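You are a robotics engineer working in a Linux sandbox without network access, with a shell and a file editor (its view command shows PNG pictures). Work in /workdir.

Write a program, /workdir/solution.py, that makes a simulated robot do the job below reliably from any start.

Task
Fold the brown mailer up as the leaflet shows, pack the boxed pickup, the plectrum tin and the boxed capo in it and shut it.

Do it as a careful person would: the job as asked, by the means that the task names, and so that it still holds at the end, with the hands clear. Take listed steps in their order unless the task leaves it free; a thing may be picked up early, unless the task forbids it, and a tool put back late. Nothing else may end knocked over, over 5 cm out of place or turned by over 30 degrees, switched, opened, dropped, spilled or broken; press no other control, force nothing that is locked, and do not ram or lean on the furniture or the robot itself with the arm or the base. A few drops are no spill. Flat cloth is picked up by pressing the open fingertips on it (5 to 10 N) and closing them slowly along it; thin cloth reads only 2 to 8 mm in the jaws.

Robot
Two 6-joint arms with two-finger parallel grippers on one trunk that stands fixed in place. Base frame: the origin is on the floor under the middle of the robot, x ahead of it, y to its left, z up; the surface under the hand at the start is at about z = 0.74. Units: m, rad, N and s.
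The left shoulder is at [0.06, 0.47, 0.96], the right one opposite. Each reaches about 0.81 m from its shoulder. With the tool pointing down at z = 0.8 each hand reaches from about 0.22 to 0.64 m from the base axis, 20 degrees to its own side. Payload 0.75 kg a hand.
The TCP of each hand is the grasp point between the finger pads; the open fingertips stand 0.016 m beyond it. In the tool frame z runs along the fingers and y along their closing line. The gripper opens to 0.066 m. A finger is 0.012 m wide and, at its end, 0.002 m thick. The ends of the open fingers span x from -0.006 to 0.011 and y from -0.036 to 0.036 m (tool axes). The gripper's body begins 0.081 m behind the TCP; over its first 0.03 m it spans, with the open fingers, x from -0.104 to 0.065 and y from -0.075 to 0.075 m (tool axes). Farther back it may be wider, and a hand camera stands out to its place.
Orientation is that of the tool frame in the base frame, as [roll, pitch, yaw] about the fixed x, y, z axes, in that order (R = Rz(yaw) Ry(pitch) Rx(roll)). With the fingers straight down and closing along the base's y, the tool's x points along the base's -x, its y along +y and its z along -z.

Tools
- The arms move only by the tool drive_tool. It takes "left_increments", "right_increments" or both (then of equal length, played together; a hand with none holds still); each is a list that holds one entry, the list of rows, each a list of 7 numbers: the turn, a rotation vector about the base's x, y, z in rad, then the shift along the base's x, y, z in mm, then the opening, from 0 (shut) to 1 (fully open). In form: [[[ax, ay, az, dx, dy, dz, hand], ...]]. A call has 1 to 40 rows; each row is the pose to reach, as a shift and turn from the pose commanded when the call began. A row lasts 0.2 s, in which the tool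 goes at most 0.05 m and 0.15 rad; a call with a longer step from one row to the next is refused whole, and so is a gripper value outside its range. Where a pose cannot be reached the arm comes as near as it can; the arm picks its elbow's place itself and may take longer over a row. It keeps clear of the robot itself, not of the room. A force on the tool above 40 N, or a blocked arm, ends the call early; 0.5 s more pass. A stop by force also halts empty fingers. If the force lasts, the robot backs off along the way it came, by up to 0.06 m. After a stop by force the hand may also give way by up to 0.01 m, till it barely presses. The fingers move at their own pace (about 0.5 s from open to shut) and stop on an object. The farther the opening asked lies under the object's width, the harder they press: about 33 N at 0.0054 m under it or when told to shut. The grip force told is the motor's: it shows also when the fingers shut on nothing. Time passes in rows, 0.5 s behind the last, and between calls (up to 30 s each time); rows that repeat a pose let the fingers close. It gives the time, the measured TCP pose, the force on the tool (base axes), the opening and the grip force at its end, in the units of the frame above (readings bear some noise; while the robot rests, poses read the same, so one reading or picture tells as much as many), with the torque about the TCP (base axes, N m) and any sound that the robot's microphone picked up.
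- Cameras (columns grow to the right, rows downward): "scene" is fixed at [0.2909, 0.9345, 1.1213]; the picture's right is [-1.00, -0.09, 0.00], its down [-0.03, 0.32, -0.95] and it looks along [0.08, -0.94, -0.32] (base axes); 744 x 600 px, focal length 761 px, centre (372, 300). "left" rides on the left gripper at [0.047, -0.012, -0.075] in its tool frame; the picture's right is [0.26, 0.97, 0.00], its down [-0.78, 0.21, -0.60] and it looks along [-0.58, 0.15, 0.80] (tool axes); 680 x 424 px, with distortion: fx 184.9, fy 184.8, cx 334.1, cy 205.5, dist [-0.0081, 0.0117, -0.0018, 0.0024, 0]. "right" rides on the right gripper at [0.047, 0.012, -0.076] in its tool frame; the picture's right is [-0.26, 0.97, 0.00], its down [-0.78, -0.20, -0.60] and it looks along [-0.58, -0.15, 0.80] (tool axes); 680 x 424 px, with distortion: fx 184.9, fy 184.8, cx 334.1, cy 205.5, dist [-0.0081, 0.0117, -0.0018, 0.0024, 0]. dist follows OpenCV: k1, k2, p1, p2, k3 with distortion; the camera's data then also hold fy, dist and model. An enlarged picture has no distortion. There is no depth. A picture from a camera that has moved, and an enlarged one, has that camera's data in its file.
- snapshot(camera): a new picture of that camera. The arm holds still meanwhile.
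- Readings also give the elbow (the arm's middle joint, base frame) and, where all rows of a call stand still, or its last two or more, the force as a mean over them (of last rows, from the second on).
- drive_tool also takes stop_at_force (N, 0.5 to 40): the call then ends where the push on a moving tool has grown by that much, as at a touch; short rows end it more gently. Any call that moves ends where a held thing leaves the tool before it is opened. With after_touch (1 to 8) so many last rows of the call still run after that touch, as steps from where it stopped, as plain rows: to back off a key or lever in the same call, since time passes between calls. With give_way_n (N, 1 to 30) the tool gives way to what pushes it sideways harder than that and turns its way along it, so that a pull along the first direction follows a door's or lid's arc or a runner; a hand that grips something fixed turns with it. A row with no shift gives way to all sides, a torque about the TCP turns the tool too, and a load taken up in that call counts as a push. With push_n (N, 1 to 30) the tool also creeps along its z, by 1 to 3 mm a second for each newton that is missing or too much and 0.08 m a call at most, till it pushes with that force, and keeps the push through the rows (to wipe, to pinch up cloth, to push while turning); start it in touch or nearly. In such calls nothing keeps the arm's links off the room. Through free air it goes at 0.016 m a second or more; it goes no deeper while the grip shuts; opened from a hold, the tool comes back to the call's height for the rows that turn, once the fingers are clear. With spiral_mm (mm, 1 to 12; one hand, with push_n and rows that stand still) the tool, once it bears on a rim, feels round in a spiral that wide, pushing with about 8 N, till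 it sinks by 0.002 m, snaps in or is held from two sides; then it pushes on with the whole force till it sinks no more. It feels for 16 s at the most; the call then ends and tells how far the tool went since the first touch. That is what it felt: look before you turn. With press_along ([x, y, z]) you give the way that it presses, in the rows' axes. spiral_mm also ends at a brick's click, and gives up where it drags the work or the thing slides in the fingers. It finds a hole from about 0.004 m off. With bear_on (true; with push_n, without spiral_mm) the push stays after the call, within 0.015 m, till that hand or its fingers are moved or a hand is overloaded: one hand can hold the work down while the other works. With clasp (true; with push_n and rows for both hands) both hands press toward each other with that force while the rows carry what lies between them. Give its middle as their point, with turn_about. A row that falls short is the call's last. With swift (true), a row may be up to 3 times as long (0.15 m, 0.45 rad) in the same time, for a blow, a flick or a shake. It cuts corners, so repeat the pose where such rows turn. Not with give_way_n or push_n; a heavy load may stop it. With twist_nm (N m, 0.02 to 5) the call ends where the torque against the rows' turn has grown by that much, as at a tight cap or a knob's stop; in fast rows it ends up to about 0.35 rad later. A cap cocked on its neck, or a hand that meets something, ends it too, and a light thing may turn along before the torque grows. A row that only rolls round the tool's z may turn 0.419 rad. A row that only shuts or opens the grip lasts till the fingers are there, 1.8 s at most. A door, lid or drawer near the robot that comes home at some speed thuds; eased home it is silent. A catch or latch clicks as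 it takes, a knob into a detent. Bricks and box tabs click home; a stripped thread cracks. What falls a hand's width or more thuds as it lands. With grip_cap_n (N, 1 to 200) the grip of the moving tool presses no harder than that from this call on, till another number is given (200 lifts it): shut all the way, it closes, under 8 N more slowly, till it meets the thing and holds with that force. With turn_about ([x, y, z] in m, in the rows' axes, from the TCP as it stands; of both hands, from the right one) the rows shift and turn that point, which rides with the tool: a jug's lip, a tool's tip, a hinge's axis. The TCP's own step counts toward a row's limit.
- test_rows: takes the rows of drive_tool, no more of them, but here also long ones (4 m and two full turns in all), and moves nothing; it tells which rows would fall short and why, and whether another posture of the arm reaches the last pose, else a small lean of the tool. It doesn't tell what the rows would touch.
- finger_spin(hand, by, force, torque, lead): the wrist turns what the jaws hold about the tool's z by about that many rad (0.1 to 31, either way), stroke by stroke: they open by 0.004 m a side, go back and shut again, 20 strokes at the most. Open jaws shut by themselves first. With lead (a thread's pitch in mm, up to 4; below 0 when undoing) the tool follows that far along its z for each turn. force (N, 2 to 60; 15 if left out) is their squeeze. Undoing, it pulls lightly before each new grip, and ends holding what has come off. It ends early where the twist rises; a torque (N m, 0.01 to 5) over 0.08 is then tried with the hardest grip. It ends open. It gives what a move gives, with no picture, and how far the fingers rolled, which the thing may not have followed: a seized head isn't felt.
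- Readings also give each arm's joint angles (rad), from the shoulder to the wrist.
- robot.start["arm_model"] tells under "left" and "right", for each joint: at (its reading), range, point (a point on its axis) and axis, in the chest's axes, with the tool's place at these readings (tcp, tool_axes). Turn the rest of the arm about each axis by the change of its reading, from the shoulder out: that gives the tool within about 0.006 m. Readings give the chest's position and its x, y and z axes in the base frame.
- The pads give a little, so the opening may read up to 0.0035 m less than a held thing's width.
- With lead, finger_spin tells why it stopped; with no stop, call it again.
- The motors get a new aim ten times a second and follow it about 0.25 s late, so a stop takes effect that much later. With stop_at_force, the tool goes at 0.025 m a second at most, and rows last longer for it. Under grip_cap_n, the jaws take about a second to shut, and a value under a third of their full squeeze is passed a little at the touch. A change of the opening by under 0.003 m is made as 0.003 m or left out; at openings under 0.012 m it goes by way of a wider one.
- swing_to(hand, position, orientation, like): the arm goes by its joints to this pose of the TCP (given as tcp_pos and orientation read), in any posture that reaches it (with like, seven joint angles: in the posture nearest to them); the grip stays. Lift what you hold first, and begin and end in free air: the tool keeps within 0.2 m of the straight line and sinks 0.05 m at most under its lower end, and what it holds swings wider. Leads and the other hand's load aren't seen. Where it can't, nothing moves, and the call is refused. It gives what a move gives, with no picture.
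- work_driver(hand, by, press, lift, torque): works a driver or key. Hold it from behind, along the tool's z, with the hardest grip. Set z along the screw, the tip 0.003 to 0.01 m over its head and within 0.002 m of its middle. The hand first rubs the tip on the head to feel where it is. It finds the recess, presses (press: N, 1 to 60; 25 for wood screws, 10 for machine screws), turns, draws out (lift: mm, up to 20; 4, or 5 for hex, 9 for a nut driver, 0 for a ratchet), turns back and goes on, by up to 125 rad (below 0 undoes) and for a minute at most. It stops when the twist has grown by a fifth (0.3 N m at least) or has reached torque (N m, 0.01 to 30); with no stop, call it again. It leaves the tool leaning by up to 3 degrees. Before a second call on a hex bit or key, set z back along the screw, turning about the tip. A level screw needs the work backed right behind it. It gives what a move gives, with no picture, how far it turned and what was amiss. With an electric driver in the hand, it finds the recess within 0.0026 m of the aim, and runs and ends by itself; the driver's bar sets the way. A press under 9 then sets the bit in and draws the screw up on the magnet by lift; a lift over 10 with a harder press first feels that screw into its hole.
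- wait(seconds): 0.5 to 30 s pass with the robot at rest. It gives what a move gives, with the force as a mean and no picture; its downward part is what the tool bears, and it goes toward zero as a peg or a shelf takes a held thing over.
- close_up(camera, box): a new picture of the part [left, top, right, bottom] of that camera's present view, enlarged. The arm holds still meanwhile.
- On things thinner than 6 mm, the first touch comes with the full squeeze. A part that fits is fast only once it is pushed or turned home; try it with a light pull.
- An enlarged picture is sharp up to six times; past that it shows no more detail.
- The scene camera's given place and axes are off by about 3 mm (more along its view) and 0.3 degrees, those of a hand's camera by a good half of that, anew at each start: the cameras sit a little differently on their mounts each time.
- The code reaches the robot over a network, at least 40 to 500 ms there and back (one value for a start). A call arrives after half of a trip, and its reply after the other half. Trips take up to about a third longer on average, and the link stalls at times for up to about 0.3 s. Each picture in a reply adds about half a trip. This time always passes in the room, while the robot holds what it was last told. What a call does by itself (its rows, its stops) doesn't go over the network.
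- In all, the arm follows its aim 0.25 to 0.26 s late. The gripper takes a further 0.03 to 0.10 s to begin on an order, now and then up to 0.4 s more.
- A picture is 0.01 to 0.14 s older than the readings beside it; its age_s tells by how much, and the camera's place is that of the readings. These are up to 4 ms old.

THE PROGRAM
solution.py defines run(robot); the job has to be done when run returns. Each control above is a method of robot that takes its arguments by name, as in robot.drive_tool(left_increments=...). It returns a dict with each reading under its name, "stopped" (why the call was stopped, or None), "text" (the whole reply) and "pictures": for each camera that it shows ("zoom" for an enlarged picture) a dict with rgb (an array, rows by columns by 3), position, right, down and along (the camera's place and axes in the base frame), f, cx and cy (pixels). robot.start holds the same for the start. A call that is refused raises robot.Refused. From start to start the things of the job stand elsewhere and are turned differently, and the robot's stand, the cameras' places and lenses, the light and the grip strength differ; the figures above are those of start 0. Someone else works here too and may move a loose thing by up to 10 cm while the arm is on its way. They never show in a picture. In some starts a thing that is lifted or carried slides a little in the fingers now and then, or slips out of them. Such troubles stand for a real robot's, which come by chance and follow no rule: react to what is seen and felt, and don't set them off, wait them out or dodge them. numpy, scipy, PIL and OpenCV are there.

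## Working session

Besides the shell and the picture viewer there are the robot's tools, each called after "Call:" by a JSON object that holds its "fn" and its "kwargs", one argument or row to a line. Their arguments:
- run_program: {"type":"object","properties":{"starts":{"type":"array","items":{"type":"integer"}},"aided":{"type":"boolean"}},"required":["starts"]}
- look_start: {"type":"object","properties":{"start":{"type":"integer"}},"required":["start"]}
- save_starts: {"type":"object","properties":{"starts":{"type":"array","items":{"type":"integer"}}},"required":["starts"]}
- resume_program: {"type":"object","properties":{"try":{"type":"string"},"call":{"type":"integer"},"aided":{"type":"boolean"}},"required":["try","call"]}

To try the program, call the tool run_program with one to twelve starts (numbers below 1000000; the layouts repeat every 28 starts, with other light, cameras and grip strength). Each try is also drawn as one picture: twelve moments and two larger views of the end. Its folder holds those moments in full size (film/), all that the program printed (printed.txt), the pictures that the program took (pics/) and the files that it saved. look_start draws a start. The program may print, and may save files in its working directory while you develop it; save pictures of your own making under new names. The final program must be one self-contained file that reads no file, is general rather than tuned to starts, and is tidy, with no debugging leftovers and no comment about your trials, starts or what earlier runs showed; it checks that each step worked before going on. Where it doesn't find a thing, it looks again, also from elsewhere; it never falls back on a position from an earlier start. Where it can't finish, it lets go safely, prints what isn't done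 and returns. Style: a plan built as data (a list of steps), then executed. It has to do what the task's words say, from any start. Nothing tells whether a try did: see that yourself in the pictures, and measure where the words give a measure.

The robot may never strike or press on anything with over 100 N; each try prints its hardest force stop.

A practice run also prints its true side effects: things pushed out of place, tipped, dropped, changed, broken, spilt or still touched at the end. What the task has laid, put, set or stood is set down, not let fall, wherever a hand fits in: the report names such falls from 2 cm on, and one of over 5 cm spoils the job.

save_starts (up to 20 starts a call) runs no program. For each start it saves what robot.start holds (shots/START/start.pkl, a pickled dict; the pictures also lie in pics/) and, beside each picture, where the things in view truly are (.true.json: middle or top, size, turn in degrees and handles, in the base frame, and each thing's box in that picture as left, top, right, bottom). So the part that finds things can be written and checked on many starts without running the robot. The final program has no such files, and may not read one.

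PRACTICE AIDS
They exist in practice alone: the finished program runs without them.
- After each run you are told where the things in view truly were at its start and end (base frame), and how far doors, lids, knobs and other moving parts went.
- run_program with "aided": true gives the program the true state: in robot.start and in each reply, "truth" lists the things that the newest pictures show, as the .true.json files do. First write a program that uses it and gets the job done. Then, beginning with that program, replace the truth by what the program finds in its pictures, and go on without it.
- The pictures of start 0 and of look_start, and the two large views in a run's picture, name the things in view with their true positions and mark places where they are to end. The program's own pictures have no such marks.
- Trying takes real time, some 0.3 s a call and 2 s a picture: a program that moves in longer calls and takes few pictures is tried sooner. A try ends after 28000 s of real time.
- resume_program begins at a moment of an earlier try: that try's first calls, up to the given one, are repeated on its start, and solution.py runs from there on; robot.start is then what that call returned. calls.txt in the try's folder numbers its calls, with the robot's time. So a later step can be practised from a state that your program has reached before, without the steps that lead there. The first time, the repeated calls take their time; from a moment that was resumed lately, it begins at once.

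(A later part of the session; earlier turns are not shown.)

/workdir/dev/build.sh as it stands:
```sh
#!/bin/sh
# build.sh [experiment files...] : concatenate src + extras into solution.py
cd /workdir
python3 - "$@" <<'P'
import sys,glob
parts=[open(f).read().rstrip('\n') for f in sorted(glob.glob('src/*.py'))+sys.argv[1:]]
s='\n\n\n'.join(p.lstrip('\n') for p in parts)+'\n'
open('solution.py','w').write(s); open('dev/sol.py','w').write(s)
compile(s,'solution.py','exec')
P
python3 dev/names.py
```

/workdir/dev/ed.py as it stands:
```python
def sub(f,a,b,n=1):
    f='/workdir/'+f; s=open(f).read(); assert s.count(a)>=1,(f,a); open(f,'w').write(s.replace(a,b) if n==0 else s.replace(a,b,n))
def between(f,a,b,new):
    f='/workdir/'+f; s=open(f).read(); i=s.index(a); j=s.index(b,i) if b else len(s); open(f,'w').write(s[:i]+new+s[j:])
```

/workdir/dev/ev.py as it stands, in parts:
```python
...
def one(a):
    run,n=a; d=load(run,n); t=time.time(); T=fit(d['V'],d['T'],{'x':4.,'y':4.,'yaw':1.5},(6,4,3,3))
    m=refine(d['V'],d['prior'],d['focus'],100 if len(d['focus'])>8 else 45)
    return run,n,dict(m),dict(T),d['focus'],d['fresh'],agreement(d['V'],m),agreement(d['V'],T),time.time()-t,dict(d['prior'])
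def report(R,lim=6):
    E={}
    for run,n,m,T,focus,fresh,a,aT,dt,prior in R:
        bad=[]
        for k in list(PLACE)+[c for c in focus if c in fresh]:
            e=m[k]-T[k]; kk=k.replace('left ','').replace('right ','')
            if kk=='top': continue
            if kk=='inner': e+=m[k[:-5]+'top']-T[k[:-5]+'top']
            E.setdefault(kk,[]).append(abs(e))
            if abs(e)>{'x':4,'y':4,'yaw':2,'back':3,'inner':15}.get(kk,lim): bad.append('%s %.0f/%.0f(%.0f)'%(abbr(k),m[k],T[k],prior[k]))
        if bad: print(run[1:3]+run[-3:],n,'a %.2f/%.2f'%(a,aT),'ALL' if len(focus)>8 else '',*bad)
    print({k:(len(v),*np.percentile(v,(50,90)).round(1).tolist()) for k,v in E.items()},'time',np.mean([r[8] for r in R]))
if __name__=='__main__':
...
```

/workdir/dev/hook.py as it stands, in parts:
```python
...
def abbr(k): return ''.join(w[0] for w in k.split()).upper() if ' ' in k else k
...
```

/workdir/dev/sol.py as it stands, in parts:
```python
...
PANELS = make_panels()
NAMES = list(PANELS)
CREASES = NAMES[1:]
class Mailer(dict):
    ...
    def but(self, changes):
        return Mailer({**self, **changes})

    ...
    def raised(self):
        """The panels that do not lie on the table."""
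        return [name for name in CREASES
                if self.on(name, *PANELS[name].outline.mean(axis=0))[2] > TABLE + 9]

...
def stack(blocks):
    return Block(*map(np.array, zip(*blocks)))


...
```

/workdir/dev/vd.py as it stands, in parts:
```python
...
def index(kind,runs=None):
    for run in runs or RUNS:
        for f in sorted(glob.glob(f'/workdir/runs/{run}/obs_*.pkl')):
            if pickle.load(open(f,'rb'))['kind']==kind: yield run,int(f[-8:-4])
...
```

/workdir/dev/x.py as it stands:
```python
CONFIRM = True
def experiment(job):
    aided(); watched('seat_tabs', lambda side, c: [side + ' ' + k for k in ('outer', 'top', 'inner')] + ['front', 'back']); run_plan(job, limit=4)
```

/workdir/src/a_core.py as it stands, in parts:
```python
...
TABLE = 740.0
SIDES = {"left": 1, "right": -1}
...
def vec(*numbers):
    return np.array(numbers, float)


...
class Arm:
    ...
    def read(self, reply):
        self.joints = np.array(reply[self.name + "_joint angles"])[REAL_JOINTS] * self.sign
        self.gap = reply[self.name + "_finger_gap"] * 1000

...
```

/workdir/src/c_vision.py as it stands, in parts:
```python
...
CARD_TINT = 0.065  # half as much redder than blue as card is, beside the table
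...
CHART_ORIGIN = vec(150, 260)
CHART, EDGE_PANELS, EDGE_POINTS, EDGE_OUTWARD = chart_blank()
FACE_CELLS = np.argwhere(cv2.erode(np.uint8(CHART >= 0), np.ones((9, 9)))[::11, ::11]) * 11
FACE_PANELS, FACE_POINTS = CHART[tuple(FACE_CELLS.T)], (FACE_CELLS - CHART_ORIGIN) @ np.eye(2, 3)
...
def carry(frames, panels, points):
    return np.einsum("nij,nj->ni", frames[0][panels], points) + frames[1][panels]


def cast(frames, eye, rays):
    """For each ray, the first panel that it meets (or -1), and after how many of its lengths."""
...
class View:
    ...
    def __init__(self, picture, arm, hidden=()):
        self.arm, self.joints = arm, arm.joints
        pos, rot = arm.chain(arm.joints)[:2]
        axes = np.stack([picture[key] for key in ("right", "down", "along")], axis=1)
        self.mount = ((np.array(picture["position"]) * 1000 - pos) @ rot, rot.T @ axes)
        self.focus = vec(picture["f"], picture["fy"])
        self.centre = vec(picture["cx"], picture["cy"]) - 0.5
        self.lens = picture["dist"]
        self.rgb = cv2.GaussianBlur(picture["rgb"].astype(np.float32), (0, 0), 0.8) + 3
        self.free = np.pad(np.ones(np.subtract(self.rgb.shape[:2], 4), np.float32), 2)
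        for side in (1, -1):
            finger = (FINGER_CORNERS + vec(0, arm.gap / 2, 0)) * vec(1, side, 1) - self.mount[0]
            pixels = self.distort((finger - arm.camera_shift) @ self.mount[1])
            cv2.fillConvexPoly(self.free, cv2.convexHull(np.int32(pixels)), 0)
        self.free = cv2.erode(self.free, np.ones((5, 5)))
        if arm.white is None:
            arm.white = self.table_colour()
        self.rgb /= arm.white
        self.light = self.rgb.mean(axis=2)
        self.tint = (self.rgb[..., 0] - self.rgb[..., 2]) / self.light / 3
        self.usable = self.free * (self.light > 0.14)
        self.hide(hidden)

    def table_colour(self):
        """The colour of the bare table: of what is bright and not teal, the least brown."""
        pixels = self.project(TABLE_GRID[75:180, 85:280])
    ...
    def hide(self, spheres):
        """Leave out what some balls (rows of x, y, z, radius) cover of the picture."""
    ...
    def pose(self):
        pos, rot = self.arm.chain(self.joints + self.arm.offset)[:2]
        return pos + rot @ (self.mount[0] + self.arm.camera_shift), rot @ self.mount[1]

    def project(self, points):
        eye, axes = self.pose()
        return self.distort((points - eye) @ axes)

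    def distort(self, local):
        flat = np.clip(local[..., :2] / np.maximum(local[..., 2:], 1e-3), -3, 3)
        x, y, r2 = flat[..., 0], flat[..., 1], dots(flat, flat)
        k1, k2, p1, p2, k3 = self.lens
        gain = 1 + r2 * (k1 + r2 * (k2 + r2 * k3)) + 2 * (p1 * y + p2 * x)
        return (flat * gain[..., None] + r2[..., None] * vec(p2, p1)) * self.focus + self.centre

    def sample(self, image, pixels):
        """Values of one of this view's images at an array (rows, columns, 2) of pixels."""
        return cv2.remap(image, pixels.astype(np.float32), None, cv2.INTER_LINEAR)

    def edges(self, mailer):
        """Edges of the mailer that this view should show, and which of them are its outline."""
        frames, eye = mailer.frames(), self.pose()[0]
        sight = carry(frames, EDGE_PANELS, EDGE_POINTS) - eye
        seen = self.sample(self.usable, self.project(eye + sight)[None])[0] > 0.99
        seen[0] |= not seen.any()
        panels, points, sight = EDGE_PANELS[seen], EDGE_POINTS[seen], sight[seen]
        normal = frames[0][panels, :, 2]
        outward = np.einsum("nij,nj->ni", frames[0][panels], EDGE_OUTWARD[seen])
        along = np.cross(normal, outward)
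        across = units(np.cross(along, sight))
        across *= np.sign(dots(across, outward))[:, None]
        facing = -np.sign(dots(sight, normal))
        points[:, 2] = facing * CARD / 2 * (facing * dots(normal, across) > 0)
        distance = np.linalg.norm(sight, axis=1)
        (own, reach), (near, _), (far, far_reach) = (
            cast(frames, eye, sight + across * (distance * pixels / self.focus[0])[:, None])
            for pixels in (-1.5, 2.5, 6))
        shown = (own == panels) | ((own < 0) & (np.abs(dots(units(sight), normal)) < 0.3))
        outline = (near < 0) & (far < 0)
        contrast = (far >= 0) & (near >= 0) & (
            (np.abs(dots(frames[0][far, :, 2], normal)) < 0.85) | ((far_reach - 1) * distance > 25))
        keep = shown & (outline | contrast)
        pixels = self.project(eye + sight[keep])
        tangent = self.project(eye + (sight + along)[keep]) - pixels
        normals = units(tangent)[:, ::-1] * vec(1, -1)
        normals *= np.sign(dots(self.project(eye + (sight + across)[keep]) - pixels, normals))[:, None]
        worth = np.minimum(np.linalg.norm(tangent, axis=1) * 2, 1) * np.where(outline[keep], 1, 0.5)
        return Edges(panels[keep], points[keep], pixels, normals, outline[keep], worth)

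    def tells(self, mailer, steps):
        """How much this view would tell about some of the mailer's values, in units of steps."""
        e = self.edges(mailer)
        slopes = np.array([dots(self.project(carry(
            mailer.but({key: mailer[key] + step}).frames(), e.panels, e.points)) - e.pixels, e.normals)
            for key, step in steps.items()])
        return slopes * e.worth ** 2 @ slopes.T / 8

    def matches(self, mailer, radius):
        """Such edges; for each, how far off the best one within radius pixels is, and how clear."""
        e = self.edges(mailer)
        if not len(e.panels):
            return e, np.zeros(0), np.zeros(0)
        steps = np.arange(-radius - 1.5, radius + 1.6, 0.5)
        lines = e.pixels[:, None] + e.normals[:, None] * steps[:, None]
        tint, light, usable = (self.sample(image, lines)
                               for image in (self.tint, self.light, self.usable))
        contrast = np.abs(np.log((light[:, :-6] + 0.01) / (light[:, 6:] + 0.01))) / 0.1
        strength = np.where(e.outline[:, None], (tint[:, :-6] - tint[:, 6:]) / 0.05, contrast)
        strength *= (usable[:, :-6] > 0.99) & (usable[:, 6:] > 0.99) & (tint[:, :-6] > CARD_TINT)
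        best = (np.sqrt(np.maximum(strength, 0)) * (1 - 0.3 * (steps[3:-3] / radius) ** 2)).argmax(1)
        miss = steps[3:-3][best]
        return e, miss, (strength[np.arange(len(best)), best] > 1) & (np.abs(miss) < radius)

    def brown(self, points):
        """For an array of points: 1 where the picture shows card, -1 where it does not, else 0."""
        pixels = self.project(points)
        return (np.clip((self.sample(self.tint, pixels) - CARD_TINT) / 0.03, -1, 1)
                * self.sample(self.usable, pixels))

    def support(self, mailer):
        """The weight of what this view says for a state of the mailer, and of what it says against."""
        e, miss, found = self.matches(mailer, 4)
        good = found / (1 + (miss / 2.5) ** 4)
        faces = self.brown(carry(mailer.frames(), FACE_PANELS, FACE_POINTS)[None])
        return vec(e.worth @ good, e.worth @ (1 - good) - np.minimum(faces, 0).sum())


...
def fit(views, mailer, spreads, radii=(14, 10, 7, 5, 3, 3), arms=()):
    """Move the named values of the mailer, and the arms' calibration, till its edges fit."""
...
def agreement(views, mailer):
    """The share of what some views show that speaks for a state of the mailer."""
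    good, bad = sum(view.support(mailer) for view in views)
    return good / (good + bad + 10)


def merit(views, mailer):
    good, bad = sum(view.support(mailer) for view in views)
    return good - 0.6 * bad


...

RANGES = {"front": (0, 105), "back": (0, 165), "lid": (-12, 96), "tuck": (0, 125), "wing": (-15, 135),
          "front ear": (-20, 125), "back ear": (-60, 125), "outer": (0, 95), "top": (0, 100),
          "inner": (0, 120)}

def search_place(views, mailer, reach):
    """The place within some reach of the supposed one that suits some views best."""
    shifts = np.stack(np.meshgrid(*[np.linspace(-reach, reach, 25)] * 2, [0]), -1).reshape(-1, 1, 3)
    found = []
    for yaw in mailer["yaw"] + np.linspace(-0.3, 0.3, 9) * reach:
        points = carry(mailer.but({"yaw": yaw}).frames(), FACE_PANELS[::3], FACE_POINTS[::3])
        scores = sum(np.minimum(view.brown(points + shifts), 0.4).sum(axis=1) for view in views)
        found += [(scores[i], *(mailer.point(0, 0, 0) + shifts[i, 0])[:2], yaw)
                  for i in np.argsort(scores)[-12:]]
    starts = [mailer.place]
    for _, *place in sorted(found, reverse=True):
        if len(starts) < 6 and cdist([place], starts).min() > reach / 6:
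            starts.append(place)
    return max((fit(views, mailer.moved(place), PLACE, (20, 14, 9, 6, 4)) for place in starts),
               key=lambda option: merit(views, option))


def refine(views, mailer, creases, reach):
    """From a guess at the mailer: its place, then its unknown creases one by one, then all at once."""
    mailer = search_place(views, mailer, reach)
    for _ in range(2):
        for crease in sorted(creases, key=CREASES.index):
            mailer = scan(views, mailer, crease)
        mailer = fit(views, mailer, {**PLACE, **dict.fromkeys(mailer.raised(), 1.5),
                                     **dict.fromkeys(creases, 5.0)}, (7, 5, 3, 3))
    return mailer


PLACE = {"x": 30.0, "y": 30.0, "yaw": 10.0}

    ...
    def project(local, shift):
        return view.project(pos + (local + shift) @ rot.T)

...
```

```bash
cd /workdir; python3 - <<'P'
import sys; sys.path.insert(0,'dev')
from ed import *
f='src/c_vision.py'
between(f,'''    def edges(self, mailer):''','''        normal = frames[0][panels, :, 2]''','''    def edges(self, mailer, among=EVERY):
        """Edges of some panels that this view should show, and which of them are outline."""
        frames, eye = mailer.frames(), self.pose()[0]
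        panels, points, outward = (a[among[EDGE_PANELS]] for a in (EDGE_PANELS, EDGE_POINTS, EDGE_OUT))
        sight = carry(frames, panels, points) - eye
        seen = self.sample(self.usable, self.project(eye + sight)[None])[0] > 0.99
        seen[0] |= not seen.any()
        panels, points, sight = panels[seen], points[seen], sight[seen]
''')
sub(f,'EDGE_OUTWARD[seen]','outward[seen]'); sub(f,'EDGE_OUTWARD','EDGE_OUT')
sub(f,'''FACE_CELLS = ''','''EVERY = np.ones(len(NAMES), bool)
FACE_CELLS = ''')
sub(f,'def matches(self, mailer, radius):','def matches(self, mailer, radius, among=EVERY):')
sub(f,'''        e = self.edges(mailer)
        if not len''','''        e = self.edges(mailer, among)
        if not len''')
between(f,'''    def support(self''','''Edges = ''','''    def card_rays(self):
        """Lines of sight that meet card where nothing but the mailer has its colour."""
        pixels = np.stack(np.mgrid[4:self.light.shape[1]:9, 4:self.light.shape[0]:9], -1).reshape(-1, 2)
        tint, usable = (self.sample(image, pixels[None])[0] for image in (self.tint, self.usable))
        flat = (pixels - self.centre) / self.focus
        for _ in range(3):
            flat -= (self.distort(np.insert(flat, 2, 1, axis=1)) - pixels) / self.focus
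        eye, axes = self.pose()
        rays = np.insert(flat, 2, 1, axis=1) @ axes.T
        x, y, _ = (eye + rays * (TABLE - eye[2]) / np.minimum(rays[:, 2:], -1e-3)).T
        return rays[(usable > 0.99) & (tint > 1.6 * CARD_TINT) & (tint < 0.26)
                    & (x > 190) & (x < 630) & (y > -250) & (y < 420)]

    def support(self, mailer, among=EVERY):
        """The weight of what this view says for a state of some panels, and of what it says against."""
        frames, chosen = mailer.frames(), among[FACE_PANELS]
        e, miss, found = self.matches(mailer, 4, among)
        good = found / (1 + (miss / 2.5) ** 4)
        faces = self.brown(carry(frames, FACE_PANELS[chosen], FACE_POINTS[chosen])[None])
        strays = np.sum(cast(frames, self.pose()[0], self.card)[0] < 0)
        return vec(e.worth @ good, e.worth @ (1 - good) - np.minimum(faces, 0).sum() + 0.6 * strays)


''')
sub(f,'''        self.hide(hidden)

    def table_colour''','''        self.hide(hidden)
        self.card = self.card_rays()

    def table_colour''')
between(f,'def merit(','RANGES = ','''def merit(views, mailer, among=EVERY):
    good, bad = sum(view.support(mailer, among) for view in views)
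    return good - 0.6 * bad


def scan(views, mailer, crease):
    """The mailer with the angle of a crease that suits some views best, and how clearly it does."""
    def bent(angle):
        top = {crease.replace("inner", "top"): 0.6 * angle}
        return mailer.but({**top, crease: angle})

    among = np.array([hangs_on(name, crease) for name in NAMES])
    angles = np.append(np.arange(*RANGES[crease.split(maxsplit=1)[-1]]), mailer[crease])
    merits = np.array([merit(views, bent(angle), among) for angle in angles])
    merits -= np.minimum(np.abs(angles - mailer[crease]) / 6, 4)
    best = angles[merits.argmax()]
    return bent(best), merits.max() - merits[np.abs(angles - best) > 14].max()


def hangs_on(name, crease):
    return name == crease or (name != "base" and hangs_on(PANELS[name].parent, crease))


''')
between(f,'RANGES = ','def search_place','''RANGES = {"front": (0, 106, 4), "back": (0, 160, 3), "lid": (-12, 96, 3), "tuck": (0, 126, 5),
          "wing": (-15, 136, 5), "front ear": (-20, 126, 5), "back ear": (-60, 126, 5),
          "outer": (0, 96, 4), "inner": (0, 120, 4)}


''')
between(f,'def refine(','PLACE = {','''def refine(views, mailer, creases, loose):
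    """From a guess at the mailer: its place, then some creases one by one, then all at once.

    Also tells which of these creases the views leave in doubt.
    """
    mailer, margins = fit(views, mailer, PLACE, (16, 10, 6, 4)), {}
    spreads = {**PLACE, **{name: 1.5 for name in mailer.raised() if name in loose},
               **dict.fromkeys(creases, 5.0)}
    for _ in range(2):
        before = mailer
        for crease in sorted(creases, key=CREASES.index):
            mailer, margins[crease] = scan(views, mailer, crease)
        mailer = fit(views, mailer, spreads, (7, 5, 3, 3))
        if max(abs(mailer[key] - before[key]) for key in spreads) < 6:
            break
    return mailer, [crease for crease in creases if margins[crease] < 7]


def interpret(views, guesses, creases, loose):
    """The state of the mailer that suits some views best, starting from guesses at it."""
    def options():
        for guess in guesses:
            yield refine(views, guess, creases, loose)
        for guess in guesses[:2]:
            yield refine(views, search_place(views, guess, 110), creases, loose)

    found = []
    for option in options():
        found.append(option)
        if agreement(views, option[0]) > 0.72:
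            break
    return max(found, key=lambda option: merit(views, option[0]))


''')
P
sh dev/build.sh dev/hook.py dev/x.py; cd dev; python3 - <<'P'
s=open('ev.py').read()
i=s.index("    m=refine"); j=s.index("def report")
s=s[:i]+'''    p=d['prior']; lk=[s for s in SIDES if p[s+' outer']>80 and p[s+' inner']>80 and (s+' outer' not in d['focus'] or len(d['focus'])>8) and d['true'].get(s+' outer',0)>80]
    fixed=[c for c in CREASES if lk and (c in('front','back') or (c.split()[0] in lk and 'wing' not in c))]
    loose=[c for c in CREASES if c not in fixed and 'top' not in c]; focus=[c for c in d['focus'] if c in loose]
    G=[p]+[p.but({s+' outer':o,s+' top':.6*i,s+' inner':i}) for s in SIDES if s+' outer' in focus and p[s+' outer']>30 for o,i in((48,70),(0,0))]
    m,doubt=interpret(d['V'],G,focus,loose)
    return run,n,dict(m),dict(T),focus,d['fresh'],agreement(d['V'],m),agreement(d['V'],T),time.time()-t,dict(d['prior']),doubt
'''+s[j:]
s=s.replace("dt,prior in R","dt,prior,doubt in R").replace("bad.append('%s %.0f/%.0f(%.0f)'%(abbr(k),","bad.append('%s %.0f/%.0f(%.0f)'%(abbr(k)+'?'*(k in doubt),")
s=s.replace("'time',np.mean([r[8] for r in R]))","'time',np.mean([r[8] for r in R]),'doubts',Counter(abbr(c) for r in R if len(r[4])<6 for c in r[10]),'agree',np.percentile([r[6] for r in R],(0,3,10,50)).round(2).tolist())")
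open('ev.py','w').write(s)
P
OMP_NUM_THREADS=1 OPENBLAS_NUM_THREADS=1 timeout 570 python3 ev.py 077 074
```

```text
74t28 229 a 0.91/0.90  RFE -7/1(1)
74t32 125 a 0.77/0.76  LBE 28/20(20)
74t38 120 a 0.78/0.78  LBE 28/20(20)
74t38 307 a 0.88/0.87  RFE -6/1(1)
74t38 382 a 0.77/0.84  RI 55/100(90)
74t38 437 a 0.86/0.85  LFE? 103/86(86)
74t55 231 a 0.80/0.73 ALL RFE 7/1(1)
77t29 341 a 0.81/0.87  RI? 86/98(90)
77t29 618 a 0.78/0.89  y 94/86(87)
77t33 413 a 0.80/0.78  LI 7/109(90)
77t33 441 a 0.82/0.87  LI? 88/99(90)
77t33 603 a 0.69/0.72  tuck 45/54(55)
77t44 126 a 0.74/0.73  LBE 27/20(20)
77t50 285 a 0.86/0.87  RFE -6/1(1)
77t50 361 a 0.82/0.79  RI 59/98(90)
77t50 427 a 0.24/0.72  x 232/260(340) lid 13/24(1) tuck 9/-0(-0) LW? 22/-1(0) RW -11/1(-0)
77t50 442 a 0.77/0.79  LW 85/-1(-1)
77t53 326 a 0.75/0.76  RI? 57/99(90)
77t53 531 a 0.37/0.66  x 357/301(373) y 96/88(94) yaw 7/10(4) lid 33/10(-0) tuck? 96/59(56) LW? 100/45(42) RW 92/46(46)
77t53 547 a 0.77/0.78  RW 87/97(90)
{'x': (212, 0.2, 0.8), 'y': (212, 0.2, 0.7), 'yaw': (212, 0.1, 0.2), 'back ear': (129, 1.2, 3.5), 'back': (45, 0.5, 1.1), 'front ear': (101, 0.9, 4.1), 'front': (42, 1.0, 2.0), 'outer': (51, 1.4, 2.3), 'inner': (44, 3.3, 41.5), 'lid': (46, 0.7, 2.1), 'tuck': (43, 1.5, 3.2), 'wing': (73, 1.1, 3.4)} time 1.4644632823062393 doubts Counter({'LFE': 4, 'LW': 4, 'RI': 3, 'tuck': 2, 'LI': 1}) agree [0.24, 0.62, 0.69, 0.8]
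```

```bash
cd /workdir; ls -la src dev; wc -l src/*
```

```text
dev:
total 16700
drwxr-xr-x 3 agent agent    4096 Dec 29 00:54 .
drwxr-xr-x 9 agent agent    4096 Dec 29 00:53 ..
-rw-r--r-- 1 agent agent     534 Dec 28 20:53 all.sh
-rwxr-xr-x 1 agent agent     397 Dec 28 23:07 build.sh
-rw-r--r-- 1 agent agent    3184 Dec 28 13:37 cal.py
-rw-r--r-- 1 agent agent    1622 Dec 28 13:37 cal2.py
-rw-r--r-- 1 agent agent     203 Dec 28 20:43 dry.sh
-rw-r--r-- 1 agent agent    1031 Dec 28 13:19 e1.py
-rw-r--r-- 1 agent agent     786 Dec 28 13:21 e2.py
-rw-r--r-- 1 agent agent    2033 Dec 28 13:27 e3.py
-rw-r--r-- 1 agent agent    1133 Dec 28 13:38 e4.py
-rw-r--r-- 1 agent agent     296 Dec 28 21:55 ed.py
-rw-r--r-- 1 agent agent    1983 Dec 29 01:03 ev.py
-rw-r--r-- 1 agent agent     703 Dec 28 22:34 feas.py
-rw-r--r-- 1 agent agent    1029 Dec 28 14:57 fing.py
-rw-r--r-- 1 agent agent     818 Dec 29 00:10 flap.py
-rw-r--r-- 1 agent agent    1362 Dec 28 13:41 fr.py
-rw-r--r-- 1 agent agent     672 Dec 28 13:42 fr2.py
-rw-r--r-- 1 agent agent    1089 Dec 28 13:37 ft.py
-rw-r--r-- 1 agent agent   15026 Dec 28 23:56 hook.py
-rw-r--r-- 1 agent agent   10291 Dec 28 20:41 hook_old9.py
-rw-r--r-- 1 agent agent    1736 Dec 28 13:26 kin.py
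-rw-r--r-- 1 agent agent    1629 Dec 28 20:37 lay.py
-rw-r--r-- 1 agent agent   29647 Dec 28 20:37 layouts.pkl
-rw-r--r-- 1 agent agent 3319894 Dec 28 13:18 leaf.png
-rw-r--r-- 1 agent agent    4059 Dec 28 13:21 lib0.py
-rw-r--r-- 1 agent agent 1498594 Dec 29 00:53 m.png
-rw-r--r-- 1 agent agent    1432 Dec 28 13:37 model.py
-rw-r--r-- 1 agent agent     642 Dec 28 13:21 mont.py
-rw-r--r-- 1 agent agent     686 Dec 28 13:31 mos.py
-rw-r--r-- 1 agent agent 2111016 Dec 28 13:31 mosaic.png
-rw-r--r-- 1 agent agent     533 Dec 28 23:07 names.py
-rw-r--r-- 1 agent agent    1691 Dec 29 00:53 obs.py
-rwxr-xr-x 1 agent agent     231 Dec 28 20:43 p.sh
-rw-r--r-- 1 agent agent 2196034 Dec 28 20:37 r.png
-rw-r--r-- 1 agent agent    2478 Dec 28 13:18 rect.py
-rw-r--r-- 1 agent agent     947 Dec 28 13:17 sheet.py
-rw-r--r-- 1 agent agent 3144234 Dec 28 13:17 sheet0.png
-rw-r--r-- 1 agent agent 3321615 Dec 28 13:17 sheet12.png
-rw-r--r-- 1 agent agent 1128706 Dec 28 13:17 sheet24.png
-rw-r--r-- 1 agent agent  109685 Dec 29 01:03 sol.py
drwxr-xr-x 2 agent agent    4096 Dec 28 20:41 src_old9
-rw-r--r-- 1 agent agent    1399 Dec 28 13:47 t1.py
-rw-r--r-- 1 agent agent    2323 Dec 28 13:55 t2.py
-rw-r--r-- 1 agent agent    1030 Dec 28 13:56 t3.py
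-rw-r--r-- 1 agent agent     650 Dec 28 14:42 t4.py
-rw-r--r-- 1 agent agent     360 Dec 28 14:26 t5.py
-rw-r--r-- 1 agent agent     600 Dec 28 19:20 t6.py
-rw-r--r-- 1 agent agent     202 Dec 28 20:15 t7.py
-rw-r--r-- 1 agent agent    1118 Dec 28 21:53 t8.py
-rw-r--r-- 1 agent agent     873 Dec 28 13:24 top.py
-rw-r--r-- 1 agent agent     646 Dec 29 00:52 vd.py
-rw-r--r-- 1 agent agent     183 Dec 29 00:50 x.py
-rw-r--r-- 1 agent agent    2916 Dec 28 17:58 x_box.py
-rw-r--r-- 1 agent agent    2955 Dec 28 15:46 x_ear.py
-rw-r--r-- 1 agent agent    3526 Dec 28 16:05 x_ear2.py
-rw-r--r-- 1 agent agent    3829 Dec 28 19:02 x_full.py
-rw-r--r-- 1 agent agent    3181 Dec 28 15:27 x_law.py
-rw-r--r-- 1 agent agent    2367 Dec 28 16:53 x_walls.py

src:
total 120
drwxr-xr-x 2 agent agent  4096 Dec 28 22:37 .
drwxr-xr-x 9 agent agent  4096 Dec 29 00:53 ..
-rw-r--r-- 1 agent agent 13882 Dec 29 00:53 a_core.py
-rw-r--r-- 1 agent agent  4107 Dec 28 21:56 b_model.py
-rw-r--r-- 1 agent agent 19748 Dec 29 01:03 c_vision.py
-rw-r--r-- 1 agent agent  6120 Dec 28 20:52 d_room.py
-rw-r--r-- 1 agent agent  6759 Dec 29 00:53 f_job.py
-rw-r--r-- 1 agent agent  9387 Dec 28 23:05 g_stroke.py
-rw-r--r-- 1 agent agent 12062 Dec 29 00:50 h_fold.py
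-rw-r--r-- 1 agent agent  5795 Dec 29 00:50 i_pack.py
-rw-r--r-- 1 agent agent 16598 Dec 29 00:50 k_plan.py
  328 src/a_core.py
  101 src/b_model.py
  389 src/c_vision.py
  120 src/d_room.py
  145 src/f_job.py
  207 src/g_stroke.py
  219 src/h_fold.py
  102 src/i_pack.py
  401 src/k_plan.py
 2012 total
```

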